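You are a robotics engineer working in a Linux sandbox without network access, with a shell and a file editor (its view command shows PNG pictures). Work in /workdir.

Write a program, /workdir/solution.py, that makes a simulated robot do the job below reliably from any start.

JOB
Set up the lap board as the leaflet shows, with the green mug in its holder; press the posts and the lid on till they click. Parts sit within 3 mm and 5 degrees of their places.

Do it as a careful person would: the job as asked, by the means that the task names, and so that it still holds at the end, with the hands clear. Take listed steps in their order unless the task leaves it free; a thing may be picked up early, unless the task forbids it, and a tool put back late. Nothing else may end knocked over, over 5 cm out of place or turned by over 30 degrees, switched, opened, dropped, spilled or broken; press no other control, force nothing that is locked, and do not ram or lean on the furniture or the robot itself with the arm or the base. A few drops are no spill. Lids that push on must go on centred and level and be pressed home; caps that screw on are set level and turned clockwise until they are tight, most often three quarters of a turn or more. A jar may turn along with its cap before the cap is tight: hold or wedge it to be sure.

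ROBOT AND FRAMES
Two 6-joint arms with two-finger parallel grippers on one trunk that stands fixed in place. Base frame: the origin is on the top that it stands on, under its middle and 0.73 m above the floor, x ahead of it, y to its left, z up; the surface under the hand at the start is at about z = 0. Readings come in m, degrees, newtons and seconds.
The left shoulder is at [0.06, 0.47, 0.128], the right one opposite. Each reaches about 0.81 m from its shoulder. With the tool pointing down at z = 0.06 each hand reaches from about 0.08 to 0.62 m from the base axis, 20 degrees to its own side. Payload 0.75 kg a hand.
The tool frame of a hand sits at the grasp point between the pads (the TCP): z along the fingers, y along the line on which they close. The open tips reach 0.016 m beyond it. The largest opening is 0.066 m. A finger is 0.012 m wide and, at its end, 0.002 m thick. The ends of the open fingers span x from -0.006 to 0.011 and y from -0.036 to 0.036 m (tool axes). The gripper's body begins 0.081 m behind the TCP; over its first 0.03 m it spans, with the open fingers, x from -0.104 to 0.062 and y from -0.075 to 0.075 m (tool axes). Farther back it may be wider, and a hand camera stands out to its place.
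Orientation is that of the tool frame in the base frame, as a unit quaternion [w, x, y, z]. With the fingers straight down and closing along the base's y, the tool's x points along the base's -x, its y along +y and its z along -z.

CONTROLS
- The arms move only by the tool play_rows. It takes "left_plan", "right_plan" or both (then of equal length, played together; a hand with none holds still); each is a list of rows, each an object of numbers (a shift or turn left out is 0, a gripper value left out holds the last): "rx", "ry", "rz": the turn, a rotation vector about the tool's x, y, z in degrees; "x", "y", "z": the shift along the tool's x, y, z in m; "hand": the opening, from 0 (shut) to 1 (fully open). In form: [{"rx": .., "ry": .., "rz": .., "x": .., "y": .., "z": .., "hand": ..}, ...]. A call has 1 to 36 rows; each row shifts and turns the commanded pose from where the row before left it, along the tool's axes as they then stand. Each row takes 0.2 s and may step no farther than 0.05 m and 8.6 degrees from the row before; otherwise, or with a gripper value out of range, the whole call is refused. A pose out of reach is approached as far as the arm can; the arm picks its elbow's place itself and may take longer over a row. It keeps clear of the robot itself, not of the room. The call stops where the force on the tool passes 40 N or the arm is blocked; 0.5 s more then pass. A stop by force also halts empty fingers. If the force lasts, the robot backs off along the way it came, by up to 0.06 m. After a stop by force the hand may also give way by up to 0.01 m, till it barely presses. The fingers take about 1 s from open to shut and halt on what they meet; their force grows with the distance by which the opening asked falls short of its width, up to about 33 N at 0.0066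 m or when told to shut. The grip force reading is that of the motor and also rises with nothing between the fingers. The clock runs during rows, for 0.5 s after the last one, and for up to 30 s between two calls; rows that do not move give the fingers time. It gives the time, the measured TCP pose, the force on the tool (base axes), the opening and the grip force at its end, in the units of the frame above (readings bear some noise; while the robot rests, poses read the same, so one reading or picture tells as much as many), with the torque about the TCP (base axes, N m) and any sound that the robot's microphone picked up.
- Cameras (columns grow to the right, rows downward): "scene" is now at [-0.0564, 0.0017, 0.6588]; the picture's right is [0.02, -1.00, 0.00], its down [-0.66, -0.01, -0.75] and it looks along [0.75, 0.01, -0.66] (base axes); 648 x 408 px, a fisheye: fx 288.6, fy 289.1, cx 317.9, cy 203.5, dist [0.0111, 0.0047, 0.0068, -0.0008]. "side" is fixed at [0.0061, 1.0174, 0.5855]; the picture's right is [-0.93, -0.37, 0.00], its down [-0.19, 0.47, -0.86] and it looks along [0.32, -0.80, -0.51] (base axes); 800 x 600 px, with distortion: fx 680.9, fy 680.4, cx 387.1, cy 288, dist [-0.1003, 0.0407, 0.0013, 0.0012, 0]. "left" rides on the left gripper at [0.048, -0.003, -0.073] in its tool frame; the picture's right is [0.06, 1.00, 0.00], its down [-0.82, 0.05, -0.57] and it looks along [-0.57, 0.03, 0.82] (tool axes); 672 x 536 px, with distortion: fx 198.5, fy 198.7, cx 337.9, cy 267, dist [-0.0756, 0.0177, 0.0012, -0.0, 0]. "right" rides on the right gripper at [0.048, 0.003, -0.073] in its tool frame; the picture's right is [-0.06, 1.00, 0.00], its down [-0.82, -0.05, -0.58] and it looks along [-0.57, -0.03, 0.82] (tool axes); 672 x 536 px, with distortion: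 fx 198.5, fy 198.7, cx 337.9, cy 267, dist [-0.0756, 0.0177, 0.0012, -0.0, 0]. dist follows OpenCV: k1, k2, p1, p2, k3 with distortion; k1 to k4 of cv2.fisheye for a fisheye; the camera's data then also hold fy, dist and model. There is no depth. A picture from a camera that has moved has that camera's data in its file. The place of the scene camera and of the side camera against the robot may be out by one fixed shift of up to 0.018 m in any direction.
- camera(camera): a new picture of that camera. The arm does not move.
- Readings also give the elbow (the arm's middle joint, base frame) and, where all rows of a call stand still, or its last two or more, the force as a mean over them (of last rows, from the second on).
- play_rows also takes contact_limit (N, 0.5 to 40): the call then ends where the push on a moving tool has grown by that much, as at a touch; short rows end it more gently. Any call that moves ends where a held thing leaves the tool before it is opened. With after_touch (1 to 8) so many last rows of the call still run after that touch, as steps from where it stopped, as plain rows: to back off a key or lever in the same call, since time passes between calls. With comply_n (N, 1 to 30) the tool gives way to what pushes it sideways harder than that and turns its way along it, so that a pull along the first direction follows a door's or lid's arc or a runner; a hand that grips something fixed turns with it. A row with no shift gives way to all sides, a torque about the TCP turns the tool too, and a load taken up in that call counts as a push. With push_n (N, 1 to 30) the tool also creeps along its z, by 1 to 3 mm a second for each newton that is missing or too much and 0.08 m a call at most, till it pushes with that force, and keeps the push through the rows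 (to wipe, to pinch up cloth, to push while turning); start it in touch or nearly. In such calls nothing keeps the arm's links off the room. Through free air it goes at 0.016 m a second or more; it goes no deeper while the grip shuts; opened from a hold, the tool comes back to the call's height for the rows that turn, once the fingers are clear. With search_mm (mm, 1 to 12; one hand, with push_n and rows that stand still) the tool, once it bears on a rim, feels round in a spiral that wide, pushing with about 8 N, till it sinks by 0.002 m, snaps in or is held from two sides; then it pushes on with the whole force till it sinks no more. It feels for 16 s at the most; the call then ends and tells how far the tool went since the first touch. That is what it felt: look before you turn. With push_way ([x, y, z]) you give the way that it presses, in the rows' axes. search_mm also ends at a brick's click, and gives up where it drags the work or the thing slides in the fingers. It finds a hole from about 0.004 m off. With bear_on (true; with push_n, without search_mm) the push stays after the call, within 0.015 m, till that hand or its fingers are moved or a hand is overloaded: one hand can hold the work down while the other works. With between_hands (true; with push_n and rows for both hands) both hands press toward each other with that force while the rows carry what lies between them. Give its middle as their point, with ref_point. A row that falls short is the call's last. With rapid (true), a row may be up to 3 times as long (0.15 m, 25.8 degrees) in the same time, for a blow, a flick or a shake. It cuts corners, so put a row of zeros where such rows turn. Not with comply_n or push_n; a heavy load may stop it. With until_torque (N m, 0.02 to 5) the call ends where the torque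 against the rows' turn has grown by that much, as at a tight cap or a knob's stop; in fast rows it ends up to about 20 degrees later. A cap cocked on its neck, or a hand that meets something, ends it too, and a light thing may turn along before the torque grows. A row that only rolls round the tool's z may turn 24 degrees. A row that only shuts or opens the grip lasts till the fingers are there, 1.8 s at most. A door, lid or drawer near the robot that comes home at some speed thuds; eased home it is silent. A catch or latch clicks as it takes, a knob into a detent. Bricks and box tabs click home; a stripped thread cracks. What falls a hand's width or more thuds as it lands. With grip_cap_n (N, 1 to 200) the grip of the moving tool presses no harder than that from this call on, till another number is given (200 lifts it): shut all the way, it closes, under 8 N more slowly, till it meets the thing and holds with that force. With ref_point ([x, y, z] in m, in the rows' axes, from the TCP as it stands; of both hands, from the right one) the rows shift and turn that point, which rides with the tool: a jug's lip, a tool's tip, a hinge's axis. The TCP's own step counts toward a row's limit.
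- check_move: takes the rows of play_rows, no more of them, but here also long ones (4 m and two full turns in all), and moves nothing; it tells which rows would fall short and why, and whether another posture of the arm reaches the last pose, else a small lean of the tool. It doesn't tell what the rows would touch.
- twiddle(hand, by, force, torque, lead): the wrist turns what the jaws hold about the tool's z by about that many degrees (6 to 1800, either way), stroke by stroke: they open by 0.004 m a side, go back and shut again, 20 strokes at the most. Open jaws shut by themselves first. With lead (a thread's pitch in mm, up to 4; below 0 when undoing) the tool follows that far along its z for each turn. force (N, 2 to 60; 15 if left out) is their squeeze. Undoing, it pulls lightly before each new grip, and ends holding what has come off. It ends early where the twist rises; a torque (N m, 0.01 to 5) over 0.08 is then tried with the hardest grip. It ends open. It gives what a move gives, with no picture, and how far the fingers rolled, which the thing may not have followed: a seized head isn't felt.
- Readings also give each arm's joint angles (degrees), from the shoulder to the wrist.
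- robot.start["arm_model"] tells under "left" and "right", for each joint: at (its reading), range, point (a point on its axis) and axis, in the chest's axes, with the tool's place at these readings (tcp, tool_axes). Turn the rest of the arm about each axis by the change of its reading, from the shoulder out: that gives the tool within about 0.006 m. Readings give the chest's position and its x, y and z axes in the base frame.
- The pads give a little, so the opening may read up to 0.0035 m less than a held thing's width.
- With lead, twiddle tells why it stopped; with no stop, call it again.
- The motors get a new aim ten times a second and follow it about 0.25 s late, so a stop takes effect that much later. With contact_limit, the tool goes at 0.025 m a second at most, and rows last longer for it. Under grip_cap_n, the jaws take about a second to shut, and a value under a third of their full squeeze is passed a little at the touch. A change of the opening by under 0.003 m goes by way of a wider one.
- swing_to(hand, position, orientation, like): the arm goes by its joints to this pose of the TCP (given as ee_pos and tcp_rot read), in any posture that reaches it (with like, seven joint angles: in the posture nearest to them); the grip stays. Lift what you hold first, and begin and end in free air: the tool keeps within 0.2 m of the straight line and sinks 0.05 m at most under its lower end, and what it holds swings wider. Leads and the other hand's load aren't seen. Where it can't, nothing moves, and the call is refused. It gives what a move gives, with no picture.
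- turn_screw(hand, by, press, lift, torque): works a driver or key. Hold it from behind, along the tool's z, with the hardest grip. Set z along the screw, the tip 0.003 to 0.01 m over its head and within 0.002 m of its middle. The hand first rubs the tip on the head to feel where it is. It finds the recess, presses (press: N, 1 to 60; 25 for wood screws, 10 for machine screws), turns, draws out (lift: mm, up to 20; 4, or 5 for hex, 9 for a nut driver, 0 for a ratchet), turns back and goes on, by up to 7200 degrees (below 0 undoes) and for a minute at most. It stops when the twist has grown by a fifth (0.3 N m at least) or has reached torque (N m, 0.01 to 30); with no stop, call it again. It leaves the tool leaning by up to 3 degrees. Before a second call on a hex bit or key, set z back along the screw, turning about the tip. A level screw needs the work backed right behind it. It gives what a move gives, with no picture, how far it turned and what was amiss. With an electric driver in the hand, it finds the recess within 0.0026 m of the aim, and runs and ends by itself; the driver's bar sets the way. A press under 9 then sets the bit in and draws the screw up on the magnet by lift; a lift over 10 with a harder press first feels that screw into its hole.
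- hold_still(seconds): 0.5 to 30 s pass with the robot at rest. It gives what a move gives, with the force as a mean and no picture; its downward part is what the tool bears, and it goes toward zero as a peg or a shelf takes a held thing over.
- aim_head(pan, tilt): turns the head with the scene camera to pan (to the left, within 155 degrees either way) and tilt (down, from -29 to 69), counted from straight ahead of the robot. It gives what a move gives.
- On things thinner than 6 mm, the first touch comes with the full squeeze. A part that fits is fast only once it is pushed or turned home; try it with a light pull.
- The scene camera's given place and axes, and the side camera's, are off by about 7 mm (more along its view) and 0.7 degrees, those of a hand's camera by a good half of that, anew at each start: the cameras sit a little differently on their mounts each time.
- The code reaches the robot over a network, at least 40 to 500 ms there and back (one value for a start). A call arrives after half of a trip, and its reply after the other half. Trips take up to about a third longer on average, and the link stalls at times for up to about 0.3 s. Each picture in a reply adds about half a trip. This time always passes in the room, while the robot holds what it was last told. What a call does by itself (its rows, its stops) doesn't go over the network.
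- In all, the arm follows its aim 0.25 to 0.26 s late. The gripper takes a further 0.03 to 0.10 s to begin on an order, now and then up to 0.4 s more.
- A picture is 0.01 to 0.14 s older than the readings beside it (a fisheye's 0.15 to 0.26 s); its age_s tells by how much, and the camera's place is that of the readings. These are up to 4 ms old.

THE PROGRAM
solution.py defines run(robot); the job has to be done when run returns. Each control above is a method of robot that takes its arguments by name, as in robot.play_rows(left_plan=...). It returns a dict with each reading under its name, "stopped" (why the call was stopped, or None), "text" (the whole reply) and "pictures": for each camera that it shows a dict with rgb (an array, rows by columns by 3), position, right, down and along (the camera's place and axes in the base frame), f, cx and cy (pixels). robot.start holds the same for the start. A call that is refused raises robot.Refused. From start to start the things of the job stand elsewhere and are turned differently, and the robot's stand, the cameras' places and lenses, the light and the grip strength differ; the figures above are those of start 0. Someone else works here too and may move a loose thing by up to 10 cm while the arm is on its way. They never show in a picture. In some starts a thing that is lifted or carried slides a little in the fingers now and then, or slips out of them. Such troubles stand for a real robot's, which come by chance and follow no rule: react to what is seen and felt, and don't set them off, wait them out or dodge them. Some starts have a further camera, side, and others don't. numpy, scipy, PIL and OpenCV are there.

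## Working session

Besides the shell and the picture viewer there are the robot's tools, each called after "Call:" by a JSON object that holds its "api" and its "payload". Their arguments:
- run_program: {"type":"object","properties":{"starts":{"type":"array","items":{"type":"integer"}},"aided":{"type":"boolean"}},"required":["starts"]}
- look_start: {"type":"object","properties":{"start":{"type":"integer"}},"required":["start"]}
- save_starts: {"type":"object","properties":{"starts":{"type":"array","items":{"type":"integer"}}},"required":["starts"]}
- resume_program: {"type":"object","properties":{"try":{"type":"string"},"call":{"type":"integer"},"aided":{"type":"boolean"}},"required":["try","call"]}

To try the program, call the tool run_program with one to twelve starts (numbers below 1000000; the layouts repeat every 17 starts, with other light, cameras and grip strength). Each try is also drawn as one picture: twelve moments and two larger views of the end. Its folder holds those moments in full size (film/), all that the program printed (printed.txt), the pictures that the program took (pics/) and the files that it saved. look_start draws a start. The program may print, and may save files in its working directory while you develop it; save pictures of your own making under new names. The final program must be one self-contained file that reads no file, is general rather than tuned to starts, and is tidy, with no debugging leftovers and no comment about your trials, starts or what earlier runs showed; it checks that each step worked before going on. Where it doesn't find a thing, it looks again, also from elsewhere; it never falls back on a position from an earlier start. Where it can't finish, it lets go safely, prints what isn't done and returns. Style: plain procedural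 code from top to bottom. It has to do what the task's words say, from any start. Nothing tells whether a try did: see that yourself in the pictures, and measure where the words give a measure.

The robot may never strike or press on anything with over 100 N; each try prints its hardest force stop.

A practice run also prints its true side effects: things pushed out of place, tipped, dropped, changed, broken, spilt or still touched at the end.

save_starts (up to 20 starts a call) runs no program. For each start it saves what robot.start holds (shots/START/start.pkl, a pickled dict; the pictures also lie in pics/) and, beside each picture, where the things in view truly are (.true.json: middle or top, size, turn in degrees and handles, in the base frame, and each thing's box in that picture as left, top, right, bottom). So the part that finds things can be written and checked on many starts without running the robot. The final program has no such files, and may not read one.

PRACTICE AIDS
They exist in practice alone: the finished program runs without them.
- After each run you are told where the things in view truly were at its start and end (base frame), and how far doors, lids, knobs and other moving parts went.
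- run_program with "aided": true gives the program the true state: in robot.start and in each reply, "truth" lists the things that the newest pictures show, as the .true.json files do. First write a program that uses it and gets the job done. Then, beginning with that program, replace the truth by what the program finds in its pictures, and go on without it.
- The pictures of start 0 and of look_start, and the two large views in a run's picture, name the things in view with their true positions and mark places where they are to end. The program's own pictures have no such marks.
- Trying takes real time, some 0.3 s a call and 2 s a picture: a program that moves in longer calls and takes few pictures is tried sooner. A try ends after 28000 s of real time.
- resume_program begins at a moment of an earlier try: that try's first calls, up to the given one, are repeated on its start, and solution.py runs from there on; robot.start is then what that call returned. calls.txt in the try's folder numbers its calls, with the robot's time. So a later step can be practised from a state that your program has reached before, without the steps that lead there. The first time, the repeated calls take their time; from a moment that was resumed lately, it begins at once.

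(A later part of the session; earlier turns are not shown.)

```bash
cd /workdir; cat src/h_work.py
```

```text
# ---------------------------------------------------------------- handling the parts

def holding(arm):
    return 0.7 < arm.opening < arm.held.part.width + 6


def measure_hold(w, arm, view, doubt=0.05):
    """Measures how the part sits in the fingers. A picture tells little about its distance from the camera,
    so that is trusted to within doubt, unless the part is seen to have slid."""
    thing, T, pinch = arm.held, tool(arm) @ arm.hold, tool(arm) @ pose(*PINCH)
    sight, wobble = pinch @ pose(ry=-28), np.array(thing.part.wobble)
    fit = kept = fit_thing(w, view, thing, T, sight, [2, 2, doubt, *wobble], 13)
    slid = fit_thing(w, view, thing, T, pinch, [3, 2, 3, *wobble], 13)
    if beats(slid, kept, 0.075) or abs(unpose(inv(sight) @ kept.T @ inv(T) @ sight)[0]) > 1.5:
        fit = slid
    if min(fit.share, kept.share) < 0.75:
        guesses = [*pinch @ pose(z=4, ry=[0, -12, 12, -28, 28]) @ inv(pinch) @ T, *pose(z=[-12, -20, 20]) @ T]
        others = [fit_thing(w, view, thing, guess, pinch, [6, 4, 6, *2 * wobble], 24) for guess in guesses]
        fit = max([fit] + [other for other in others if beats(other, kept, 0.14)], key=score)
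    if fit.share < 0.45 or not holding(arm):
        raise Trouble('the %s is not in the fingers as it should be' % thing.name)
    thing.T, arm.hold = fit.T, inv(tool(arm)) @ fit.T


def approach(w, arm, thing, goal):
    """Brings the open hand over a part, following it if it is moved, and gives a grip that suits its goal."""
    opening = pick_opening(thing, thing.T)
    set_fingers(w, arm, opening)
    for _ in range(4):
        grip, before = plan_move(w, arm, thing, thing.T, goal)[1], thing.T
        if grip is None:
            break
        travel(w, arm, solve_joints(arm, pose(z=pick_rise(thing)) @ way_in(thing, thing.T) @ grip))
        view = look(w, arm)
        for other in w.things:
            if other is not thing and not other.on and apart(other.T, thing.T) < 180:
                track(w, view, other, doubt=8)
        T = locate(w, view, thing, apply(grip, PINCH), 0.6)
        if T is None:
            thing.T, thing.missed = NOWHERE, before
            raise Trouble('the %s is not where it was' % thing.name)
        thing.T = T
        track(w, view, thing, apply(grip, PINCH))
        change = unpose(inv(before @ grip) @ T @ grip)
        if (norm(change[:3]) < 15 and norm(change[3:]) < 12
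                and effort(w, arm, T @ grip[None], pick_rise(thing), opening, thing, 8 * fallen(T))[0] < np.inf):
            return grip
    raise Trouble('the %s arm cannot get at the %s' % (arm.name, thing.name))


def is_fast(w, arm):
    """Tells whether the hand holds a post that has caught on a stud, so that the board follows a light pull."""
    board, foot = named(w, 'board'), pose(*(tool(arm) @ arm.hold)[:3, 3])
    if arm.held.name != 'post' or min(apart(board.T @ pose(*stud), foot) for stud in STUDS) > 8:
        return False
    glide(w, arm, pose(z=12) @ tool(arm), 5, False)
    arm.held.T = tool(arm) @ arm.hold
    fit = fit_thing(w, look(w, arm), board, pose(z=6) @ board.T, foot, [3, 3, 10, 3, 3, 2], 24)
    came_along = (fit.T @ inv(board.T) @ foot - foot)[2, 3]
    fast = came_along > (arm.held.T - foot)[2, 3] - 4
    if fast:
        glide(w, arm, pose(z=-came_along) @ tool(arm), 5, False)
    return fast


def pick(w, arm, thing, goal):
    """Grips a part and lifts it. A post that turns out to be home already is let go again."""
    part = thing.part
    grip = approach(w, arm, thing, goal)
    heights = apply(thing.T, thing.kind.shape.corners)[:, 2]
    tips = apply(thing.T @ grip, fingers(part.width).corners)[:, 2].min()
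    grip = inv(thing.T) @ pose(z=np.clip(heights.min() + 0.5 - tips, 0, 4)) @ thing.T @ grip
    above = min(heights.max() - apply(thing.T @ grip, PINCH)[0, 2] + 12, pick_rise(thing))
    ready = way_in(thing, thing.T)
    ready = pose(z=above * (ready is thing.T)) @ ready @ grip
    glide(w, arm, ready)
    settle(w, arm, ready, PINCH, np.clip((arm.opening - part.width) / 8, 1, 2))
    glide(w, arm, thing.T @ grip)
    if not track(w, look(w, arm), thing, apply(grip, PINCH)):
        raise Trouble('the %s is not between the fingers' % thing.name)
    settle(w, arm, thing.T @ grip, PINCH, 1.1)
    arm.held, arm.hold = thing, inv(tool(arm)) @ thing.T
    for other in w.things:
        other.goal = goal if other is thing else NOWHERE
    set_fingers(w, arm, 0)
    if not holding(arm):
        raise Trouble('the fingers missed the %s' % thing.name)
    if is_fast(w, arm):
        release(w, arm)
    else:
        height = max(pick_rise(thing), (part.depth + 20) * (apart(thing.T, goal) < 15))
        glide(w, arm, pose(z=height) @ tool(arm), 8)
        measure_hold(w, arm, look(w, arm), 0.3)


def push_home(w, arm, T, click):
    """Presses on the held part at the tool pose T: lightly, then harder up to the force click until it clicks."""
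    foot = arm.hold[:3, 3]
    press(w, arm, T, foot, [1, 3])
    for force in range(10, click + 1, 4):
        if not w.clicked:
            press(w, arm, T, foot, [force - 2, force])
    if click:
        press(w, arm, tool(arm), foot, [8, 5, 3])
    press(w, arm, tool(arm), foot, [0])


def seat(w, arm, goal, depth, click):
    """Lowers the held part by depth to the pose goal, unless it is held up, and tells whether it is home."""
    T = goal @ inv(arm.hold)
    w.clicked = False
    for height in range(depth - 8, 8, -25):
        glide(w, arm, pose(z=height) @ T, 7, False)
        if tool(arm)[2, 3] > T[2, 3] + height + 4.5:
            press(w, arm, pose(z=height) @ T, PINCH, [2, 4])
        if tool(arm)[2, 3] > T[2, 3] + height + 4.5:
            return False
    glide(w, arm, T, 7, False)
    push_home(w, arm, T, click)
    if click:
        return w.clicked or is_fast(w, arm)
    return (tool(arm) @ arm.hold)[2, 3] < goal[2, 3] + max(4.5, depth / 8)


def centre(w, arm, base, spot):
    """Evens out the play of the held part in its place, holding it just off the bottom.
    A black part is not measured anew there, because the shadow around it would pass for more of it."""
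    height = (tool(arm) @ arm.hold)[2, 3] + 1.5
    for _ in range(3):
        view = look(w, arm)
        arm.held.T = tool(arm) @ arm.hold
        if arm.held.kind.colour != COLOUR.black:
            measure_hold(w, arm, view)
        track_base(w, view, base, spot[:3, 3])
        goal = base.T @ spot
        if apart(arm.held.T, goal) < arm.held.part.play:
            return
        settle(w, arm, pose(z=height - goal[2, 3]) @ goal @ inv(arm.hold), arm.hold[:3, 3], 0.8)


def release(w, arm):
    thing = arm.held
    thing.T = tool(arm) @ arm.hold
    set_fingers(w, arm, thing.part.release)
    arm.held = None
    glide(w, arm, pose(z=pick_rise(thing) - 10) @ tool(arm), 8)


def measure_swing(w, arm, base):
    """Measures with the scene camera how a long part, whose foot the hand can't see, hangs over its base."""
    view = look(w)
    fit = fit_thing(w, view, base, base.T, base.T, [5, 5, 1, 0.1, 0.1, 0.1], 5)
    if fit.share > 0.7 and fit.count > 20:
        view.T = pose(*(base.T - fit.T)[:3, 3]) @ view.T
        fit = fit_thing(w, view, arm.held, arm.held.T, tool(arm) @ pose(*PINCH), [1, 0.1, 1, 0.03, 4, 0.03], 10)
        if fit.share > 0.7 and fit.count > 20:
            foot = (inv(tool(arm)) @ fit.T)[:3, 3]
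            swing = np.degrees(np.cross(unit(arm.hold[:3, 3] - PINCH), unit(foot - PINCH))[1])
            arm.hold = pose(*PINCH, ry=swing) @ pose(*-PINCH) @ arm.hold


def line_up(w, arm, base, spot, depth):
    """Brings the held part just over a spot on a base, unless it slides in by itself.
    Gives its goal, or None if it has turned in the fingers."""
    frame = base or Record(T=pose())
    planned, mouth = frame.T @ spot @ inv(arm.hold), spot[:3, 3] + [0, 0, depth]
    blind = base and not in_sight(arm, arm.hold)
    back = solve_joints(arm, pose(*-140 * unit(planned[:2, 2]), depth + 20) @ planned)
    if blind and leeway(arm, back) > 0 and clearance(w, arm, back, arm.opening, arm.held, load_of(arm)) > 10:
        travel(w, arm, back)
        track_base(w, look(w, arm), base, mouth)
    travel(w, arm, solve_joints(arm, pose(z=depth + 20) @ planned))
    for height, tolerance in ((7, 2), (4, 0.7)):
        view = look(w, arm)
        measure_hold(w, arm, view)
        if blind:
            measure_swing(w, arm, base)
        elif base:
            track_base(w, view, base, mouth)
        if norm((arm.held.T - frame.T @ spot)[:3, 3]) < min(depth - 4, 4):
            return arm.held.T
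        T = frame.T @ spot @ inv(arm.hold)
        if norm(unpose(inv(planned) @ T)[3:]) > 4:
            return None
        settle(w, arm, pose(z=depth + height) @ T, arm.hold[:3, 3], tolerance)
    return frame.T @ spot


def place(w, arm, base, spot, depth):
    """Sets the held part on a spot on a base (None: the table) and lets go. Where it doesn't go in, it is tried
    again, and then a little to each side. Gives the spot, turned as the part came to sit."""
    thing, part = arm.held, arm.held.part
    spots = spot @ symmetries(thing)
    for attempt, aside in enumerate([(0, 0), (0, 0), (0, 0), (2, 0), (-2, 0), (0, 2), (0, -2)]):
        poses = (base.T if base else pose()) @ spots @ inv(arm.hold)
        costs = effort(w, arm, poses, depth + 20, part.release, thing, slack=3)
        costs += norm(unpose(inv(tool(arm)) @ poses)[:, 3:], axis=1) / 10 * bool(attempt)
        if costs.min() == np.inf:
            break
        spot = spots[costs.argmin()]
        goal = line_up(w, arm, base, spot @ pose(*aside), depth)
        if goal is None:
            continue
        if seat(w, arm, goal, depth, part.click if base else 0):
            if base and part.play:
                centre(w, arm, base, spot)
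            release(w, arm)
            return spot
        glide(w, arm, pose(z=depth + 20) @ goal @ inv(arm.hold), 8)
    raise Trouble('the %s does not go into its place' % thing.name)


def inspect(w, arm, thing, base, spot):
    """Checks that a part which has been let go sits in its place."""
    view, top = look(w, arm), pose(z=0.8 * thing.kind.bulk[:, 6].max())
    track_base(w, view, base, spot[:3, 3])
    goal = base.T @ spot
    fit = fit_thing(w, view, thing, goal, goal @ top, [3, 3, 0.4, 0.5, 0.5, 3], 10)
    x, y, z, rx, ry, rz = unpose(inv(goal @ top) @ fit.T @ top)
    misfit = np.array([np.hypot(x, y), abs(z), norm([rx, ry, rz * bool(thing.kind.period)])])
    _say('   misfit', thing.name, misfit.round(1))  #dbg
    limits = [2.6, 3.5, 4] if thing.part.play else [5, 4, 4.5]
    if (misfit > limits).any() or fit.count > 25 and fit.share < 0.5 or fit.glint < -4:
        raise Trouble('the %s does not sit well' % thing.name)
    thing.T = goal @ pose(x, y)


def resting_places(w, thing, lying):
    """Where a part can stand or lie for a while: a base, a spot on it, the depth to go in, and the pose there."""
    if thing.name == 'straw' and not lying:
        return [(named(w, 'block'), IN_BLOCK, 40, named(w, 'block').T @ IN_BLOCK)]
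    x, y = np.reshape(np.meshgrid(range(60, 541, 60), range(-510, 511, 60)), (2, -1, 1))
    spots = (pose(x, y) @ np.reshape(stances(thing.kind, lying)[:36:4], (-1, 4, 4))).reshape(-1, 4, 4)
    points = apply(spots, thing.kind.skin) * [1, 1, 0] + [0, 0, 5]
    gaps = [box_gaps(apply(inv(other.T), points), other.kind.bulk) for other in w.things if other is not thing]
    gaps = np.min(gaps + [box_gaps(points, FIXTURES) - 20, points[..., 0] + 30], (0, 2))
    return [(None, spot, 0, spot) for spot in sorted(spots[gaps > 25], key=lambda spot: apart(spot, thing.T))]


def relay(w, thing, goal, limit):
    """Moves a part to where it can be gripped better for its goal, if that costs less than limit.
    A fallen part may have to be laid down another way before it can be stood up."""
    best, stands, least = None, [], least_effort(w, thing, thing.T)
    for *place_there, T in resting_places(w, thing, False) + resting_places(w, thing, True):
        if limit <= least or fallen(T) and (limit < least + 80 or not fallen(thing.T)):
            break
        ends = [(goal, 0)] + sorted(stands, key=lambda stand: apart(stand[0], T) + stand[1])[:int(fallen(T))]
        onward = min(least_cost(w, thing, T, end) + rest for end, rest in ends)
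        if not fallen(T):
            stands.append((T, onward + 5))
        for arm in w.arms if onward < limit else []:
            cost = plan_move(w, arm, thing, thing.T, T)[0] + onward + 5 * fallen(T)
            if cost < limit:
                limit, best = cost, (arm, T, place_there)
    if best:
        arm, T, place_there = best
        pick(w, arm, thing, T)
        if arm.held:
            place(w, arm, *place_there)
    return bool(best)


def turn_round(w, mug, goal):
    """Takes a fallen mug by its foot, and lays it down so that a hand can get into its mouth."""
    spots = [(prospect(w, mug, T, goal) + apart(T, mug.T) / 20, T) for *_, T in resting_places(w, mug, True)[:500:5]]
    mug.part = MUG_BY_FOOT
    options = [(plan_move(w, arm, mug, mug.T, T)[0] + onward, arm, T)
               for onward, T in spots for arm in w.arms if onward < np.inf]
    if not options:
        raise Trouble('there is no room to turn the mug round')
    _, arm, T = min(options, key=lambda option: option[0])
    pick(w, arm, mug, T)
    place(w, arm, None, T, 0)


def do_step(w, step):
    """Takes the handiest part for a step to its place, or first to where it is handier."""
    for thing in w.things:
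        if thing.T is NOWHERE and (thing.name == step.name or step.tries < 3):
            hunt(w, thing)
    part = PARTS[step.name]
    base = named(w, part.base)
    goal = base.T @ step.spot
    loose = [thing for thing in w.things if thing.name == step.name and not thing.on]
    for thing in loose:
        thing.part = part
        if thing.name in ('straw', 'pad') and fallen(thing.T):
            ends = thing.T.copy(), end_for_end(thing, thing.T)
            costs = [prospect(w, thing, T, goal) for T in ends]
            thing.T = ends[int(costs[1] + 20 < costs[0])]
    cost, arm, thing = handiest(w, [thing for thing in loose if apart(thing.T, goal) < 70] or loose, goal)
    if cost > 40 and relay(w, thing, goal, cost - 15):
        return
    if cost == np.inf and thing.name == 'mug' and fallen(thing.T):
        turn_round(w, thing, goal)
        return
    if cost == np.inf:
        # The part may lie on top of what seems to be in the way; a close look will tell.
        thing.T = pose(z=25) @ thing.T
        cost, arm, thing = handiest(w, [thing], goal)
    if cost == np.inf:
        thing.T = NOWHERE
        raise Trouble('neither arm can get at the %s' % thing.name)
    pick(w, arm, thing, goal)
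    spot = place(w, arm, base, step.spot, part.depth) if arm.held else step.spot
    if part.click:
        thing.T = base.T @ spot
    else:
        inspect(w, arm, thing, base, spot)
    step.thing, thing.on = thing, base
    for arm in w.arms:
        arm.failures = []


def clear_hand(w, arm):
    """After a trouble: sets down what the hand still holds, opens it and takes it away."""
    read(w, w.robot.hold_still(seconds=1))
    if arm.held and not holding(arm):
        set_fingers(w, arm, max(arm.held.part.release, arm.opening + 8))
        arm.held.T, arm.held = NOWHERE, None
    if arm.held and is_fast(w, arm):
        release(w, arm)
    if tool(arm)[2, 3] < 280:
        rise(w, arm, 60 + (arm.held.part.depth if arm.held else 0))
    if arm.held:
        thing, grips = arm.held, symmetries(arm.held) @ inv(arm.hold)
        places = resting_places(w, thing, False) + resting_places(w, thing, True)
        costs = [effort(w, arm, T @ grips, depth + 20, thing.part.opening, thing).min()
                 + apart(T, tool(arm)) / 150 - 50 * T[2, 2] for _, _, depth, T in places]
        if min(costs, default=np.inf) == np.inf:
            raise Trouble('there is no place to set the %s down' % thing.name)
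        place(w, arm, *places[np.argmin(costs)][:3])
    park(w, arm)


def let_go(w, arm):
    """As the last resort: lowers what the hand holds until it touches, opens the hand and lifts it."""
    if arm.held:
        down = dict(zip('xyz', (-0.012 * tool(arm)[2, :3]).tolist()))
        with suppress(Trouble):
            send(w, arm, [down] * 36, contact_limit=10)
        set_fingers(w, arm, arm.opening + 12)
        arm.held.T, arm.held = NOWHERE, None
        guess_command(arm)
    rise(w, arm, 80)


def recover(w):
    """Gets both hands empty and clear, by the gentlest means that works."""
    for arm in w.arms:
        arm.failures.append(joints(arm))
        for remedy in (clear_hand, clear_hand, let_go):
            try:
                remedy(w, arm)
                break
            except (Trouble, w.robot.Refused) as trouble:
                print('Trouble:', trouble)


# ---------------------------------------------------------------- the job

def wake(robot):
    """What the program knows at the start: its arms, and things that it has yet to find."""
    w = Record(robot=robot, clicked=False, scene_error=pose(), calibrated=False,
               things=[Record(name=name, kind=KINDS[name], part=PARTS.get(name), T=NOWHERE, goal=NOWHERE,
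                              missed=NOWHERE, on=None) for name in [*KINDS, 'post', 'post']],
               arms=[Record(name=name, stand=pose(), offsets=np.zeros(6), bias=np.zeros(6), held=None, failures=[])
                     for name in SIDES])
    read(w, robot.start)
    for arm in w.arms:
        arm.given_mount = arm.mount = inv(tool(arm)) @ camera_pose(robot.start['pictures'][arm.name])
        guess_command(arm)
    robot.aim_head(pan=0, tilt=58)
    return w


def run(robot):
    w = wake(robot)
    places = ([('pad', HOLDER)] + [('post', stud) for stud in STUDS]
              + [('ring', HOLDER), ('mug', HOLDER), ('lid', (0, 0)), ('straw', (0, 0)),
                 ('cup', CUP_RIM), ('bowl', BOWL_RIM), ('spoon', SLOT)])
    todo = steps = [Record(name=name, spot=pose(*at, PARTS[name].seat), thing=None, tries=0) for name, at in places]
    while todo and todo[0].tries < 10:
        todo[0].tries += 1
        try:
            for arm in w.arms:
                if not w.calibrated:
                    rise(w, arm, max(310 - tool(arm)[2, 3], 0))
                park(w, arm)
            survey(w)
            todo = [step for step in steps if not (step.thing and step.thing.on)]
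            if not w.calibrated:
                calibrate(w)
                far = [norm((named(w, 'board').T @ step.spot)[:3, 3] - shoulder(w.arms[0])) for step in steps[1:4]]
                steps[1:4] = [steps[1 + i] for i in np.argsort(far)[::-1]]
            elif todo:
                do_step(w, todo[0])
        except (Trouble, robot.Refused) as trouble:
            print('Trouble:', trouble)
            recover(w)
    print('Not done: ' + ', '.join(step.name for step in todo) if todo else 'The lap board is set up.')
```

```bash
cd /workdir; cut -c1-170 runs/025_start167/log.txt | head -150
```

```text
[2 2]     move l 1 at [302.4 287.5 329.7] miss [ 0.3  0.3 -0. ] [ 0.01  0.01 -0.01  0.11 -0.01 -0.  ] F [-0.1  0.3  0.6] open 66.2
[2 2] PARK left
[4 5]     move l 6 at [260.8 469.6 361.7] miss [-1.4 -0.4  0.7] [-0.01 -0.21 -0.01 -0.11  0.16  0.1 ] F [ 0.1 -1.   2.7] open 66.2
[5 7]     move r 7 at [252.1 -62.5 298.1] miss [-0.2  1.2 -1. ] [ 0.1   0.23 -0.18 -0.02 -0.02 -0.04] F [1.4 5.4 3.4] open 66.2
[5 7] PARK right
[7 11]     move r 15 at [ 260.4 -469.9  362.3] miss [-1.9  0.1  1.3] [ 0.07 -0.33 -0.04 -0.03  0.16 -0.1 ] F [1.2 0.6 1.6] open 66.2
[7 11] SURVEY
[9 12] LOOK scene v009
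[9 12]   search leaflet (False,) share 0.98 [525. -71.   0.   0.   0.  -0.] n 200  0.6s
[9 12]   search board (False,) share 0.93 [345. -17.   0.   0.   0. -87.] n 220 ERR [5.  7.5 1. ] yaw -0.2 tilt 0.0/0 z [0.0, 0.028] 1.3s
[9 12]   search block (False,) share 0.96 [ 380. -455.    0.    0.    0.   66.] n 52 ERR [ 4.   3.1 -0.5] yaw 0.4 tilt 0.0/0 z [0.0, 0.045] 0.3s
[9 12]   search bowl (False,) share 0.94 [330. 274.   0.   0.   0.   0.] n 84 ERR [12.8 13.3 -0.2] yaw 0.0 tilt 0.0/0 z [0.0, 0.046] 0.1s
[9 12]   search mug (False,) share 0.93 [  54. -168.    0.    0.    0.    0.] n 101 ERR [ 3.3  5.  -0.5] yaw 0.0 tilt 0.0/0 z [0.0, 0.125] 0.0s
[9 12]   search ring (False,) share 0.91 [271. 454.   0.   0.   0.  68.] n 136 ERR [10.8 15.7 -0. ] yaw 0.0 tilt 0.0/0 z [0.0, 0.016] 0.2s
[9 12]   search pad (False,) share 1.00 [ 275. -461.    0.    0.    0.    0.] n 39 ERR [ 2.8  4.  -0.5] yaw 0.0 tilt 0.0/0 z [0.0, 0.011] 0.1s
[9 12]   search cup (False,) share 1.00 [407. 449.   0.   0.   0.   0.] n 32 ERR [17.8 19.7  0. ] yaw 0.0 tilt 0.0/0 z [0.0, 0.038] 0.1s
[9 12]   search straw (False,) share 0.91 [ 380. -455.    5.    0.    0.   66.] n 57 ERR [ 4.   3.1 -0. ] yaw 0.0 tilt 0.0/0 z [0.005, 0.195] 0.0s
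[9 12]   search lid (False,) share 1.00 [ 222. -352.    0.    0.    0.    0.] n 63 ERR [ 4.3  3.7 -0.5] yaw 0.0 tilt 0.0/0 z [0.0, 0.031] 0.2s
[9 12]   search spoon (False,) share 0.99 [ 267. -249.    0.    0.    0.   -0.] n 66 ERR [ 5.1  4.3 -1. ] yaw -0.1 tilt 0.0/0 z [0.0, 0.025] 0.7s
[9 12]   fit spoon share 0.88 n 64 moved [ 0.1 -0.1 -0.   0.   0.  -0. ] ERR [-82.5   4.4  -1. ] yaw 179.8 tilt 0.0/0 z [0.0, 0.025]
[9 12]   search post (False,) share 1.00 [205. 246.   0.   0.   0.   0.] n 29 ERR [10.  13.4 -0.5] yaw 0.0 tilt 0.0/0 z [0.0, 0.079] 0.2s
[9 12]   search post (False,) share 0.99 [441. 365.   0.   0.   0.   0.] n 28 ERR [14.3 14.  -0.5] yaw 0.0 tilt 0.0/0 z [0.0, 0.079] 0.1s
[9 12]   search post (False,) share 0.98 [516. 212.   0.   0.   0.   0.] n 28 ERR [16.6 11.7 -0.5] yaw 0.0 tilt 0.0/0 z [0.0, 0.079] 0.2s
[9 12]   fit leaflet share 0.97 n 200 moved [ 1.3  0.5  6.6  0.2  0.2 -0.1] 
[9 12]   fit board share 0.93 n 220 moved [-0.   0.   6.7  0.2  0.1  0. ] ERR [5.  7.5 7.7] yaw -0.1 tilt 0.2/0 z [0.0, 0.028]
[9 12]   fit block share 1.00 n 50 moved [-0.1 -0.2  0.2  0.  -0.  -2.6] ERR [ 3.9  2.9 -0.3] yaw -2.1 tilt 0.0/0 z [0.0, 0.045]
[9 12]   fit bowl share 0.95 n 84 moved [-0.2 -0.1  1.2  0.   0.  -2.5] ERR [12.6 13.3  1. ] yaw 0.0 tilt 0.0/0 z [0.0, 0.046]
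[9 12]   fit mug share 0.93 n 101 moved [-0.4 -0.   0.1  0.1  0.2 -0.2] ERR [ 3.1  4.9 -0.4] yaw 0.0 tilt 0.2/0 z [0.0, 0.125]
[9 12]   fit ring share 0.94 n 134 moved [-0.5 -0.5  6.8  0.2 -0.1 -0. ] ERR [10.3 15.1  6.7] yaw -0.0 tilt 0.2/0 z [0.0, 0.016]
[9 12]   fit pad share 1.00 n 39 moved [ 0.1 -0.1 -0.4  0.   0.  -0. ] ERR [ 2.9  3.9 -0.9] yaw 0.0 tilt 0.0/0 z [0.0, 0.011]
[9 12]   fit cup share 1.00 n 32 moved [ 0.2  0.2 -0.6  0.   0.  -0.1] ERR [18.  19.9 -0.6] yaw 0.0 tilt 0.0/0 z [0.0, 0.038]
[9 12]   fit straw share 0.91 n 57 moved [ 1.2 -0.9  0.4  0.4 -0.3 -0.3] ERR [4.6 1.5 0.4] yaw 0.0 tilt 0.5/0 z [0.005, 0.195]
[9 12]   fit lid share 1.00 n 62 moved [-0.2  0.2  0.2  0.   0.   1.4] ERR [ 4.2  3.8 -0.3] yaw 0.0 tilt 0.0/0 z [0.0, 0.031]
[9 12]   fit spoon share 0.99 n 66 moved [ 0.  -0.   0.2  0.  -0.  -0. ] ERR [ 5.1  4.3 -0.8] yaw -0.1 tilt 0.0/0 z [0.0, 0.025]
[9 12]   fit post share 1.00 n 29 moved [ 0.1  0.1 -0.   0.   0.   0.6] ERR [10.1 13.5 -0.5] yaw 0.0 tilt 0.0/0 z [0.0, 0.079]
[9 12]   fit post share 0.98 n 28 moved [2.5 1.7 0.5 0.  0.  0.1] ERR [16.7 15.8  0. ] yaw 0.0 tilt 0.0/0 z [0.0, 0.079]
[9 12]   fit post share 0.98 n 28 moved [0.2 0.1 0.1 0.  0.  0.2] ERR [16.7 11.8 -0.4] yaw 0.0 tilt 0.0/0 z [0.0, 0.079]
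[9 12] CALIBRATE
[11 18] LOOK scene v011
[11 18]   fit board share 0.91 n 220 moved [ 0.  -1.1  8.4 -0.5  0.7  0.3] ERR [4.  7.3 9.4] yaw 0.2 tilt 0.8/0 z [0.0, 0.028]
[11 18]   fit board share 0.92 n 221 moved [-0. -0.  0. -0. -0.  0.] ERR [4.  7.3 9.4] yaw 0.2 tilt 0.8/0 z [0.0, 0.028]
[12 22]     move l 14 at [289.8  75.6 177.3] miss [-1.   0.3 -2. ] [-0.05  0.24 -0.1  -0.11  0.44 -0.2 ] F [ 0.4 -0.5  1. ] open 66.2
[14 23] LOOK left v014
[14 23]   fit board share 0.96 n 314 moved [ -8.2  -1.7 -11.2  -0.2   3.   -0.7] ERR [  3.   14.9 -10.3] yaw -0.8 tilt 3.0/0 z [0.0, 0.028]
[14 23]   fit board share 0.96 n 314 moved [-0. -0.  0. -0.  0.  0.] ERR [  3.   14.9 -10.3] yaw -0.8 tilt 3.0/0 z [0.0, 0.028]
[14 23]   fit fingers share 0.93 n 91 moved [-2.6  1.1 -1.  -0.4 -0.2  0. ] 
[14 23]   adjust [ 0.12 -0.22 -0.32 -0.74 -2.07 -0.5   2.47 -1.05  1.03  0.18 -0.   -0.09] [-0.  0. -0.  0. -0. -0.  0. -0.  0. -0.  0.  0.] [ 3.06  4.02  7.29  0.11  0.2
[14 23]    worst 1.0
[15 27]     move l 16 at [202.5  73.3 126. ] miss [-1.7  0.  -0.2] [-0.01 -0.25  0.11 -0.51 -0.46  0.15] F [-0.2 -2.7  0.3] open 66.2
[17 28] LOOK left v017
[17 28]   fit board share 0.79 n 341 moved [-5.8  8.8 -1.4  0.5  0.8  1.4] ERR [14.6  6.8 -0.4] yaw 1.3 tilt 1.0/0 z [0.0, 0.028]
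[17 28]   fit board share 0.79 n 342 moved [ 0. -0.  0. -0. -0. -0.] ERR [14.5  6.8 -0.4] yaw 1.3 tilt 1.0/0 z [0.0, 0.028]
[17 28]   fit fingers share 0.99 n 91 moved [-0.  -0.  -0.1 -0.3 -0.1 -0.2] 
[17 28]   adjust [-0.59 -0.06 -0.21  0.38 -2.74 -1.89  2.49 -1.03  0.95  0.22  0.17 -0.06] [ 0. -0.  0. -0.  0.  0.  0. -0.  0. -0.  0.  0.] [ 5.61  4.48  7.28  0.13  0.3
[17 28]    worst 1.4
[18 31]     move l 10 at [311.4  40.1 240.2] miss [ 2.  1. -1.] [ 0.02  0.19 -0.14  0.58  0.18 -0.19] F [-2.8  4.1 -1.9] open 66.2
[20 32] LOOK left v020
[20 32]   fit board share 0.99 n 370 moved [-0.3 -2.3 -0.4 -0.1  0.1 -0.3] ERR [ 3.7 -1.9  0.6] yaw -0.1 tilt 0.2/0 z [0.0, 0.028]
[20 32]   fit board share 0.99 n 370 moved [ 0.  0. -0.  0. -0.  0.] ERR [ 3.7 -1.9  0.6] yaw -0.1 tilt 0.2/0 z [0.0, 0.028]
[20 32]   fit fingers share 1.00 n 90 moved [-0.  -0.  -0.  -0.2  0.  -0.1] 
[20 32]   adjust [-0.5  -0.35  0.32  0.55 -2.96 -2.06  2.44 -1.05  0.86  0.39 -0.01  0.01] [-0. -0.  0.  0.  0. -0.  0. -0.  0. -0.  0.  0.] [ 4.42  4.47  7.25  0.12  0.2
[20 32]    worst 1.5
[21 36]     move l 9 at [301.  129.5 144.1] miss [0.9 0.1 0.5] [ 0.06  0.1  -0.4   1.04  0.35 -0.82] F [ 1.9 -2.2 -0.1] open 66.2
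[23 37] LOOK left v023
[23 37]   fit board share 0.95 n 362 moved [ 0.4 -0.4 -0.9  0.1 -0.1  0. ] ERR [ 5.5 -0.9  0.1] yaw 0.1 tilt 0.2/0 z [0.0, 0.028]
[23 37]   fit board share 0.96 n 362 moved [ 0.  0. -0.  0. -0.  0.] ERR [ 5.5 -0.9  0.1] yaw 0.1 tilt 0.2/0 z [0.0, 0.028]
[23 37]   fit fingers share 0.97 n 90 moved [-0.1 -0.1 -0.1 -0.1 -0.1 -0.1] 
[23 37]   adjust [-0.54 -0.23  0.16  0.52 -2.95 -2.15  2.44 -1.05  0.85  0.42 -0.    0.03] [-0.  0.  0.  0.  0.  0.  0.  0.  0.  0.  0.  0.] [ 5.13  4.59  7.23  0.12  0.3
[23 37]    worst 1.5
[24 42]     move l 20 at [237.7  97.1 140.7] miss [-1.9  3.1 -3.3] [ 0.07 -0.27  0.61 -0.99 -0.19  0.92] F [-0.1  1.3 -0.3] open 66.2
[26 44] LOOK left v026
[26 44]   fit board share 0.98 n 346 moved [ 0.5 -0.6  0.2  0.1 -0.2 -0.1] ERR [ 5.2 -1.8  1.2] yaw 0.0 tilt 0.2/0 z [0.0, 0.028]
[26 44]   fit board share 0.98 n 346 moved [-0. -0.  0. -0.  0.  0.] ERR [ 5.2 -1.8  1.2] yaw 0.0 tilt 0.2/0 z [0.0, 0.028]
[26 44]   fit fingers share 1.00 n 90 moved [-0.1  0.  -0.1 -0.  -0.1  0. ] 
[26 44]   adjust [-0.52 -0.26  0.18  0.5  -2.93 -2.16  2.48 -1.04  0.82  0.46  0.03  0.05] [ 0.  0. -0.  0.  0.  0.  0.  0.  0.  0.  0.  0.] [ 4.96  4.65  7.18  0.12  0.2
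[26 44]    worst 1.5
[27 48]     move l 17 at [334.9 149.7 124.5] miss [-0.4 -0.3 -2.2] [-0.27  0.22 -0.19  0.88 -0.24 -0.41] F [ 0.  -0.6  1.3] open 66.2
[29 50] LOOK left v029
[29 50]   fit board share 0.89 n 367 moved [ 0.5 -0.2  0.4 -0.1 -0.1 -0. ] ERR [ 5.6 -1.6  1.4] yaw 0.1 tilt 0.1/0 z [0.0, 0.028]
[29 50]   fit board share 0.89 n 367 moved [-0.  0.  0.  0.  0.  0.] ERR [ 5.6 -1.6  1.4] yaw 0.1 tilt 0.1/0 z [0.0, 0.028]
[29 50]   fit fingers share 1.00 n 83 moved [-0.  -0.  -0.2 -0.  -0.   0. ] 
[29 50]   adjust [-0.5  -0.29  0.17  0.53 -2.94 -2.14  2.49 -1.04  0.86  0.48  0.06  0.05] [ 0. -0. -0. -0.  0.  0.  0.  0.  0.  0.  0.  0.] [ 4.99  4.53  7.27  0.12  0.3
[29 50]    worst 1.5
[29 50] PARK left
[30 56]     move l 26 at [261.2 469.3 361.5] miss [-1.5 -1.4 -0.3] [ 0.18 -0.39  0.34 -0.59 -0.1   0.46] F [-0.3 -0.3 -1.9] open 66.2
[31 60]     move r 12 at [ 286.8 -117.9  178.8] miss [-0.9 -1.3 -0.5] [ 0.08 -0.12  0.14 -0.2   0.28  0.6 ] F [ 1.  -0.6  1. ] open 66.2
[33 61] LOOK right v033
[33 61]   fit board share 1.00 n 299 moved [-0.7  2.  -7.7  1.7 -1.7  1. ] ERR [ 7.4 -0.  -6.7] yaw 1.1 tilt 2.4/0 z [0.0, 0.028]
[33 61]   fit board share 1.00 n 299 moved [-0.  0. -0.  0. -0. -0.] ERR [ 7.4 -0.  -6.7] yaw 1.1 tilt 2.4/0 z [0.0, 0.028]
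[33 61]   fit fingers share 0.98 n 89 moved [-2.8 -0.3  4.1 -0.3 -0.2 -0.3] 
[33 61]   adjust [-0.66 -0.3   0.17  0.53 -2.94 -2.13  2.49 -1.04  0.85  0.48  0.06  0.05] [-0.8  -0.26 -0.28  2.37  0.17 -0.33  2.67  0.28 -3.92  0.03  0.07  0.11] [ 4.2
[33 61]    worst 1.5
[34 66]     move r 16 at [ 331.  -195.1  123. ] miss [ 0.3 -1.2 -3.2] [-0.05  0.3   0.04 -0.45 -0.2  -0.05] F [0.1 0.2 2.1] open 66.2
[36 67] LOOK right v036
[36 67]   fit board share 0.98 n 249 moved [-3.2 -3.5  0.4 -0.6  0.1  0.7] ERR [-0.2  2.3  1.4] yaw 0.6 tilt 0.6/0 z [0.0, 0.028]
[36 67]   fit board share 0.98 n 249 moved [-0. -0.  0. -0.  0.  0.] ERR [-0.2  2.3  1.4] yaw 0.6 tilt 0.6/0 z [0.0, 0.028]
[36 67]   fit fingers share 0.84 n 81 moved [-0.1 -0.   0.2 -0.2 -0.1 -0.2] 
[36 67]   adjust [-0.46 -0.3   0.17  0.53 -2.94 -2.13  2.49 -1.04  0.86  0.48  0.06  0.05] [-1.2  -0.07 -0.31  2.75 -0.23 -1.18  2.69  0.3  -4.07  0.04  0.11  0.14] [ 4.0
[36 67]    worst 1.5
[37 70]     move r 8 at [ 365.6 -118.6  232. ] miss [-0.2 -0.1 -0. ] [-0.05 -0.25  0.42  0.15 -0.4  -0.1 ] F [-2.  -3.3 -0.7] open 66.2
[39 71] LOOK right v039
[39 71]   fit board share 1.00 n 271 moved [ 1.2 -0.3 -0.3  0.3 -0.1 -0. ] ERR [ 4.9 -1.   0.7] yaw 0.1 tilt 0.4/0 z [0.0, 0.028]
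[39 71]   fit board share 1.00 n 271 moved [ 0.  0.  0.  0. -0. -0.] ERR [ 4.9 -1.   0.7] yaw 0.1 tilt 0.4/0 z [0.0, 0.028]
[39 71]   fit fingers share 0.97 n 86 moved [-0.1  0.   0.1 -0.3 -0.1 -0.1] 
[39 71]   adjust [-0.54 -0.3   0.17  0.53 -2.94 -2.13  2.49 -1.04  0.85  0.48  0.06  0.05] [-1.06 -0.12 -0.1   2.78 -0.34 -1.09  2.73  0.3  -4.26  0.17  0.08  0.2 ] [ 4.0
[39 71]    worst 1.5
[40 77]     move r 19 at [ 295.7 -171.   144.4] miss [-0.3  0.9  0.7] [ 0.11  0.06 -0.19 -0.13  0.14 -0.03] F [2.3 1.3 0.4] open 66.2
[42 78] LOOK right v042
[42 78]   fit board share 0.98 n 287 moved [-0.   1.3 -1.   0.4  0.1 -0. ] ERR [ 5.7  0.  -0. ] yaw 0.0 tilt 0.4/0 z [0.0, 0.028]
[42 78]   fit board share 0.98 n 287 moved [ 0. -0.  0. -0. -0.  0.] ERR [ 5.7  0.  -0. ] yaw 0.0 tilt 0.4/0 z [0.0, 0.028]
[42 78]   fit fingers share 1.00 n 89 moved [-0.   0.  -0.1 -0.  -0.  -0. ] 
[42 78]   adjust [-0.53 -0.3   0.17  0.53 -2.94 -2.13  2.49 -1.04  0.85  0.48  0.06  0.05] [-0.99 -0.07 -0.23  2.74 -0.32 -1.05  2.77  0.3  -4.3   0.26  0.15  0.24] [ 3.8
[42 78]    worst 1.5
[43 83]     move r 15 at [257.  -51.3 232.2] miss [-1.4  0.3 -1. ] [-0.07  0.06 -0.03  0.57  0.08 -0.03] F [-1.6 -4.  -2. ] open 66.2
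[45 84] LOOK right v045
[45 84]   fit board share 0.99 n 282 moved [-0.2  0.6 -0.   0.4  0.3  0. ] ERR [5.1 0.3 1. ] yaw 0.1 tilt 0.5/0 z [0.0, 0.028]
[45 84]   fit board share 0.99 n 281 moved [ 0.  0. -0.  0. -0. -0.] ERR [5.1 0.3 0.9] yaw 0.1 tilt 0.5/0 z [0.0, 0.028]
[45 84]   fit fingers share 1.00 n 89 moved [ 0.1 -0.1 -0.2 -0.1  0.  -0.1] 
[45 84]   adjust [-0.49 -0.3   0.17  0.53 -2.95 -2.13  2.49 -1.04  0.86  0.48  0.06  0.05] [-1.07 -0.04 -0.28  2.77 -0.3  -1.23  2.75  0.31 -4.26  0.27  0.18  0.26] [ 3.9
[45 84]    worst 1.5
[46 89]     move r 12 at [237.  -58.4 124.1] miss [-0.1  0.8 -2.2] [-0.17  0.43 -0.47  0.81  0.12 -0.51] F [ 0.   3.7 -0.7] open 66.2
[48 90] LOOK right v048
[48 90]   fit board share 0.90 n 374 moved [-0.6 -0.6 -0.1  0.1  0.1  0.2] ERR [4.3 0.8 0.9] yaw 0.3 tilt 0.1/0 z [0.0, 0.028]
[48 90]   fit board share 0.90 n 374 moved [-0.  0.  0.  0. -0. -0.] ERR [4.3 0.8 0.9] yaw 0.3 tilt 0.1/0 z [0.0, 0.028]
[48 90]   fit fingers share 0.98 n 89 moved [-0.  -0.  -0.1 -0.1 -0.1 -0.1] 
[48 90]   adjust [-0.48 -0.29  0.17  0.53 -2.94 -2.14  2.49 -1.04  0.86  0.48  0.06  0.05] [-1.18 -0.17 -0.18  2.81 -0.28 -1.35  2.75  0.32 -4.29  0.26  0.16  0.25] [ 4.2
[48 90]    worst 1.5
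[48 90] PARK right
[49 96]     move r 18 at [ 261.7 -472.5  362.3] miss [-2.5 -0.7  1.2] [ 0.19 -0.51  0.1  -0.41  0.1   0.55] F [-0.8  0.9 -2.5] open 66.2
[49 96] PARK left
[49 96] PARK right
[49 96] SURVEY
[51 97] LOOK scene v051
[51 97]   fit leaflet share 0.98 n 200 moved [ 0.  -6.8  1.1  0.1  0.2  0.3] 
[51 97]   fit board share 0.91 n 223 moved [-0.4  0.   0.3  0.1  0.1 -0. ] ERR [ 4.8 -0.1  1.3] yaw 0.1 tilt 0.1/0 z [0.0, 0.028]
[51 97]   search block (False,) share 0.96 [ 379. -460.    0.    0.    0.   66.] n 52 ERR [ 3.2 -2.2 -0.5] yaw 0.3 tilt 0.0/0 z [0.0, 0.045] 0.6s
[51 97]   search bowl (False,) share 0.95 [325. 263.   0.   0.   0.   0.] n 85 ERR [ 7.6  2.4 -0.2] yaw 0.0 tilt 0.0/0 z [0.0, 0.046] 0.1s
[51 97]   search mug (False,) share 0.94 [  53. -174.    0.    0.    0.    0.] n 102 ERR [ 2.5 -0.9 -0.5] yaw 0.0 tilt 0.0/0 z [0.0, 0.125] 0.1s
[51 97]   search ring (False,) share 0.92 [266. 441.   0.   0.   0.  68.] n 135 ERR [ 6.6  3.  -0. ] yaw 0.0 tilt 0.0/0 z [0.0, 0.016] 0.5s
[51 97]   search pad (False,) share 1.00 [ 274. -465.    0.    0.    0.    0.] n 40 ERR [ 1.6 -0.5 -0.5] yaw 0.0 tilt 0.0/0 z [0.0, 0.011] 0.2s
[51 97]   search cup (False,) share 1.00 [398. 434.   0.   0.   0.   0.] n 33 ERR [9.4 4.8 0. ] yaw 0.0 tilt 0.0/0 z [0.0, 0.038] 0.1s
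[51 97]   search straw (False,) share 0.91 [ 379. -460.    5.    0.    0.   66.] n 58 ERR [ 3.2 -2.2 -0. ] yaw 0.0 tilt 0.0/0 z [0.005, 0.195] 0.0s
[51 97]   search lid (False,) share 1.00 [ 221. -357.    0.    0.    0.    0.] n 62 ERR [ 2.9 -1.2 -0.5] yaw 0.0 tilt 0.0/0 z [0.0, 0.031] 0.1s
[51 97]   search spoon (False,) share 1.00 [ 265. -254.    0.    0.    0.   -0.] n 66 ERR [ 2.9 -1.1 -1. ] yaw -0.1 tilt 0.0/0 z [0.0, 0.025] 0.7s
[51 97]   fit spoon share 0.88 n 66 moved [ 0.1 -0.1 -0.6  0.   0.   0.1] ERR [-84.7  -1.   -1.6] yaw 179.9 tilt 0.0/0 z [0.0, 0.025]
[51 97]   search post (False,) share 1.00 [201. 235.   0.   0.   0.   0.] n 29 ERR [ 5.9  2.2 -0.5] yaw 0.0 tilt 0.0/0 z [0.0, 0.079] 0.1s
[51 97]   search post (False,) share 0.99 [433. 352.   0.   0.   0.   0.] n 29 ERR [ 6.1  1.1 -0.5] yaw 0.0 tilt 0.0/0 z [0.0, 0.079] 0.1s
[51 97]   search post (False,) share 0.98 [509. 202.   0.   0.   0.   0.] n 28 ERR [10.3  2.3 -0.5] yaw 0.0 tilt 0.0/0 z [0.0, 0.079] 0.1s
[51 97]   fit block share 0.94 n 50 moved [-1.   1.  -0.3  0.  -0.  -1.7] ERR [ 2.1 -1.2 -0.8] yaw -1.4 tilt 0.0/0 z [0.0, 0.045]
[51 97]   fit bowl share 0.95 n 85 moved [ 0.   0.  -1.  -0.   0.   1.7] ERR [ 7.6  2.4 -1.2] yaw 0.0 tilt 0.0/0 z [0.0, 0.046]
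```

```bash
cd /workdir; cat dev/trace.py
```

```text
# ================================================================ tracing (development only)
import json, pickle, sys, time, traceback, os
np.set_printoptions(suppress=True, linewidth=220, precision=2)
_KIND={'lap board':'board','holder ring':'ring','grip pad':'pad','trial mug':'mug','long straw':'straw','scoop bowl':'bowl','pill cup':'cup','thick-handled spoon':'spoon','holder post':'post','mug lid':'lid','straw block':'block','leaflet':'leaflet'}
_D = Record(log=None, calls=[], t=0, view=None, fits=[], truth=[], n=0, moves=[], quiet=0, w=None, dir='.', views=[], draw=True)
def _say(*a):
    print('[%d %.0f]' % (len(_D.calls), _D.t), *a, file=_D.log, flush=True)
class _Robot:
    def __init__(s, robot): s._r = robot; s.start = robot.start; s.Refused = robot.Refused
    def __getattr__(s, name):
        def call(**k):
            try: r = getattr(s._r, name)(**k)
            except s._r.Refused as e:
                _D.calls.append((name, k, str(e))); _say('REFUSED', name, e); raise
            c = dict(r); c['pictures'] = {n: dict(p, rgb=cv2.imencode('.png', p['rgb'], [cv2.IMWRITE_PNG_COMPRESSION, 1])[1] if _D.dir == '.' else None) for n, p in (r.get('pictures') or {}).items()}
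            _D.calls.append((name, k, c)); _D.t = r.get('t', _D.t)
            if name == 'camera': _D.truth = r.get('truth') or []
            else:
                extra = [l for l in r['text'].split('\n') if l and not l.startswith(('t:', 'left', 'right', 'chest', 'head'))]
                if extra or r['stopped']: _say('TEXT', name, r['stopped'], '|'.join(extra)[:400])
            return r
        return call
def _vs_truth(name, T):
    c = apply(T, KINDS[name].shape.corners); m = KINDS[name].shape.corners; m = apply(T, (m.min(0) + m.max(0)) / 2)[0]
    ts = [t for t in _D.truth if _KIND.get(t['name']) == name]
    if not ts: return ''
    t = min(ts, key=lambda t: norm(np.array(t['centre']) * 1000 - m)); p = KINDS[name].period
    yaw = (np.degrees(np.arctan2(T[1, 0], T[0, 0])) - t['yaw'] + p / 2) % p - p / 2 if p else 0
    return 'ERR %s yaw %.1f tilt %.1f/%s z %s' % ((m - np.array(t['centre']) * 1000).round(1), yaw, angle(T[:3, 2], [0, 0, 1]), t['tilt'], t['foot_top_z'])
def _flush():
    if _D.view is None or not _D.draw: return
    im = cv2.resize(np.ascontiguousarray(_D.view.lens['rgb'][..., ::-1]), None, fx=2, fy=2, interpolation=cv2.INTER_CUBIC)
    for f in _D.fits:
        if hasattr(f, 'shown'):
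            for u, wt, m in zip(*f.shown):
                cv2.circle(im, tuple(np.round(((u + .5) * 2 - .5) * 16).astype(int).tolist()), 20, (0, 0, 255) if wt == 0 else (0, 255, 0) if abs(m) < .8 else (255, 0, 0) if m > 0 else (255, 0, 255), -1, cv2.LINE_AA, 4)
    cv2.imwrite('%s/v%03d.jpg' % (_D.dir, _D.n), im, [cv2.IMWRITE_JPEG_QUALITY, 88]); _D.view = None; _D.fits = []
def _wrap(name):
    def deco(f):
        g = globals().get(name)
        if g: globals()[name] = lambda *a, **k: f(g, *a, **k)
    return deco
@_wrap('look')
def _(g, w, arm=None):
    _flush(); v = g(w, arm); _D.view = v; _D.n = len(_D.calls); _say('LOOK', arm.name if arm else 'scene', 'v%03d' % _D.n)
    _D.views.append(dict(n=_D.n, arm=arm and arm.name, T=v.T, truth=_D.truth, arms=[{k: (x.name if k == 'held' and x else x) for k, x in vars(a).items()} for a in w.arms], things=[(t.name, t.T) for t in w.things]))
    return v
@_wrap('read')
def _(g, w, r): _D.w = w; return g(w, r)
@_wrap('fit_outline')
def _(g, view, shape, T, others, about, spread, reach, *a, **k):
    f = g(view, shape, T, others, about, spread, reach, *a, **k)
    if f.count: f.shown = view.shown
    name = next((n for n, k in KINDS.items() if k.shape is shape), 'fingers')
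    if not _D.quiet and T[2, 3] > -999:
        _D.fits.append(f); _say('  fit', name, 'share %.2f n %d' % (f.share, f.count), 'moved', unpose(inv(about) @ f.T @ inv(T) @ about).round(1), _vs_truth(name, f.T) if name in KINDS else '')
        if _D.views: _D.views[-1].setdefault('fits', []).append((name, T, about, spread, reach, f.T, f.share))
    return f
@_wrap('search')
def _(g, w, view, thing, *a, **k):
    _D.quiet += 1; t0 = time.time()
    try: fs = g(w, view, thing, *a, **k)
    finally: _D.quiet -= 1
    f = max(fs, key=lambda f: f.score, default=Record(share=0))
    _D.fits.append(f); _say('  search', thing.name, a, 'share %.2f' % f.share, (str(unpose(f.T).round(0)) + ' n %d ' % f.count + _vs_truth(thing.name, f.T)) if f.share else '', '%.1fs' % (time.time() - t0)); return fs
@_wrap('adjust')
def _(g, w, shots):
    t0 = time.time(); r = g(w, shots)
    _say('  adjust', *[np.r_[a.offsets, unpose(a.mount @ inv(a.given_mount))] for a in w.arms], unpose(w.scene_error), _vs_truth('board', named(w, 'board').T), '%.1fs' % (time.time() - t0))
    _say('   worst %.1f' % r); return r
@_wrap('misfit')
def _(g, thing, *a): r = g(thing, *a); _say('   misfit', thing.name, r.round(1)); return r
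@_wrap('plan_move')
def _(g, w, arm, thing, *a):
    r = g(w, arm, thing, *a)
    if r[1] is not None and sys._getframe(2).f_code.co_name == 'approach': _say('   plan', arm.name, thing.name, 'cost %.1f tilt %.0f' % (r[0], -np.sign(r[1][2, 0]) * angle(r[1][:3, 2], [0, 0, -1])), apply(r[1], PINCH)[0].round())
    return r
@_wrap('follow')
def _(g, w, arm, way, *a, **k):
    q0, b0 = joints(arm), arm.bias; g(w, arm, way, *a, **k)
    _D.moves.append((len(_D.calls), arm.name, q0, np.array(way), joints(arm), arm.command + arm.offsets, b0, a, k))
    _say('    move', arm.name[0], len(way), 'at', apply(tool(arm), PINCH)[0].round(1), 'miss', (apply(tool(arm), PINCH) - apply(tool(arm, way[-1]), PINCH))[0].round(1), (joints(arm) - way[-1]).round(2), 'F', arm.force, 'open %.1f' % arm.opening)
@_wrap('press')
def _(g, w, arm, T, point, forces, *a, **k):
    g(w, arm, T, point, forces, *a, **k); _say('    press', np.round(forces[-1], 1), len(forces), 'miss', (apply(tool(arm), point) - apply(T, point))[0].round(1), unpose(tool(arm) @ inv(T))[3:].round(1), 'F', arm.force, 'open %.1f' % arm.opening, 'clicked', w.clicked)
@_wrap('settle')
def _(g, w, arm, T, point, *a, **k):
    n = len(_D.calls); r = g(w, arm, T, point, *a, **k); _say('   settle', len(_D.calls) - n, 'miss', (apply(tool(arm), point) - apply(T, point))[0].round(1), unpose(tool(arm) @ inv(T))[3:].round(1), 'bias', arm.bias); return r
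@_wrap('set_fingers')
def _(g, w, arm, *a, **k): g(w, arm, *a, **k); _say('   fingers', a, '-> %.1f' % arm.opening, _D.calls[-1][2].get(arm.name + '_grip_force'))
for _n in 'turn_round measure_swing centre is_fast pick place seat park survey calibrate find_all relay clear_hand approach release let_go inspect hunt'.split():
    @_wrap(_n)
    def _(g, *a, _n=_n, **k):
        _say(_n.upper(), *[x.name for x in a if hasattr(x, 'name')])
        try: return g(*a, **k)
        except Trouble as e: _say('TROUBLE', _n, e); raise
_DROP = {}
def _slip(w, arm, mode):
    t = arm.held
    if t and not hasattr(t, 'fate'):
        p = _DROP.get(t.name, _DROP.get('all', 0)); t.fate = _D.rng.choice(['lift', 'way'], p=[1 - _DROP.get('way', 0), _DROP.get('way', 0)]) if _D.rng.random() < p else None
    if t and t.fate == mode: t.fate = None; return True
def _open(w, arm):
    a = _D.rng.uniform(0, 7); P = pose(*apply(tool(arm), PINCH)[0]); k = _DROP.get('tilt', 0) * dict(cup=2.2, straw=.7).get(arm.held.name, 1)
    for a in a + np.arange(7) * bool(k):
        T = pose(z=15) @ P @ pose(rx=k * np.cos(a), ry=k * np.sin(a)) @ inv(P) @ tool(arm); q = solve_joints(arm, T)
        if k and leeway(arm, q) > 0 and clearance(w, arm, q, arm.opening, arm.held) > 10: travel(w, arm, q); break
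    _say('INJECTED DROP', arm.held.name, (tool(arm) @ arm.hold)[:3, 3].round()); set_fingers(w, arm, arm.opening + 9); set_fingers(w, arm, 0)
@_wrap('follow')
def _(g, w, arm, way, *a, **k):
    if _DROP and len(way) > 6 and _slip(w, arm, 'lift' if a else 'way'):
        n = int(len(way) * (_D.rng.uniform(.6, .95) if a else _D.rng.uniform(.1, .8))) + 1; n = min(n, len(way) - 1); g(w, arm, way[:n], *a, **k); _open(w, arm); way = way[n:]
    g(w, arm, way, *a, **k)
@_wrap('do_step')
def _(g, w, step):
    m = named(w, 'mug')
    if _DROP.get('foot') and step.name == 'mug' and m.T is not NOWHERE and fallen(m.T) and not hasattr(m, 'turned'):
        m.turned = True; return turn_round(w, m, named(w, 'board').T @ step.spot)
    g(w, step)
@_wrap('run')
def _(g, robot):
    _D.log = open(_D.dir + '/log.txt', 'w'); t0 = time.time(); _D.rng = np.random.default_rng(int(robot.start['pictures']['scene']['rgb'].sum()))
    try: g(_Robot(robot))
    except Exception: _say(traceback.format_exc()); print(traceback.format_exc()[-700:])
    _flush(); _say('END real %.0f cpu %.0f' % (time.time() - t0, time.process_time()))
    pickle.dump((robot.start, _D.calls), open(_D.dir + '/calls.pkl', 'wb')); pickle.dump((_D.moves, _D.views), open(_D.dir + '/data.pkl', 'wb'))
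```

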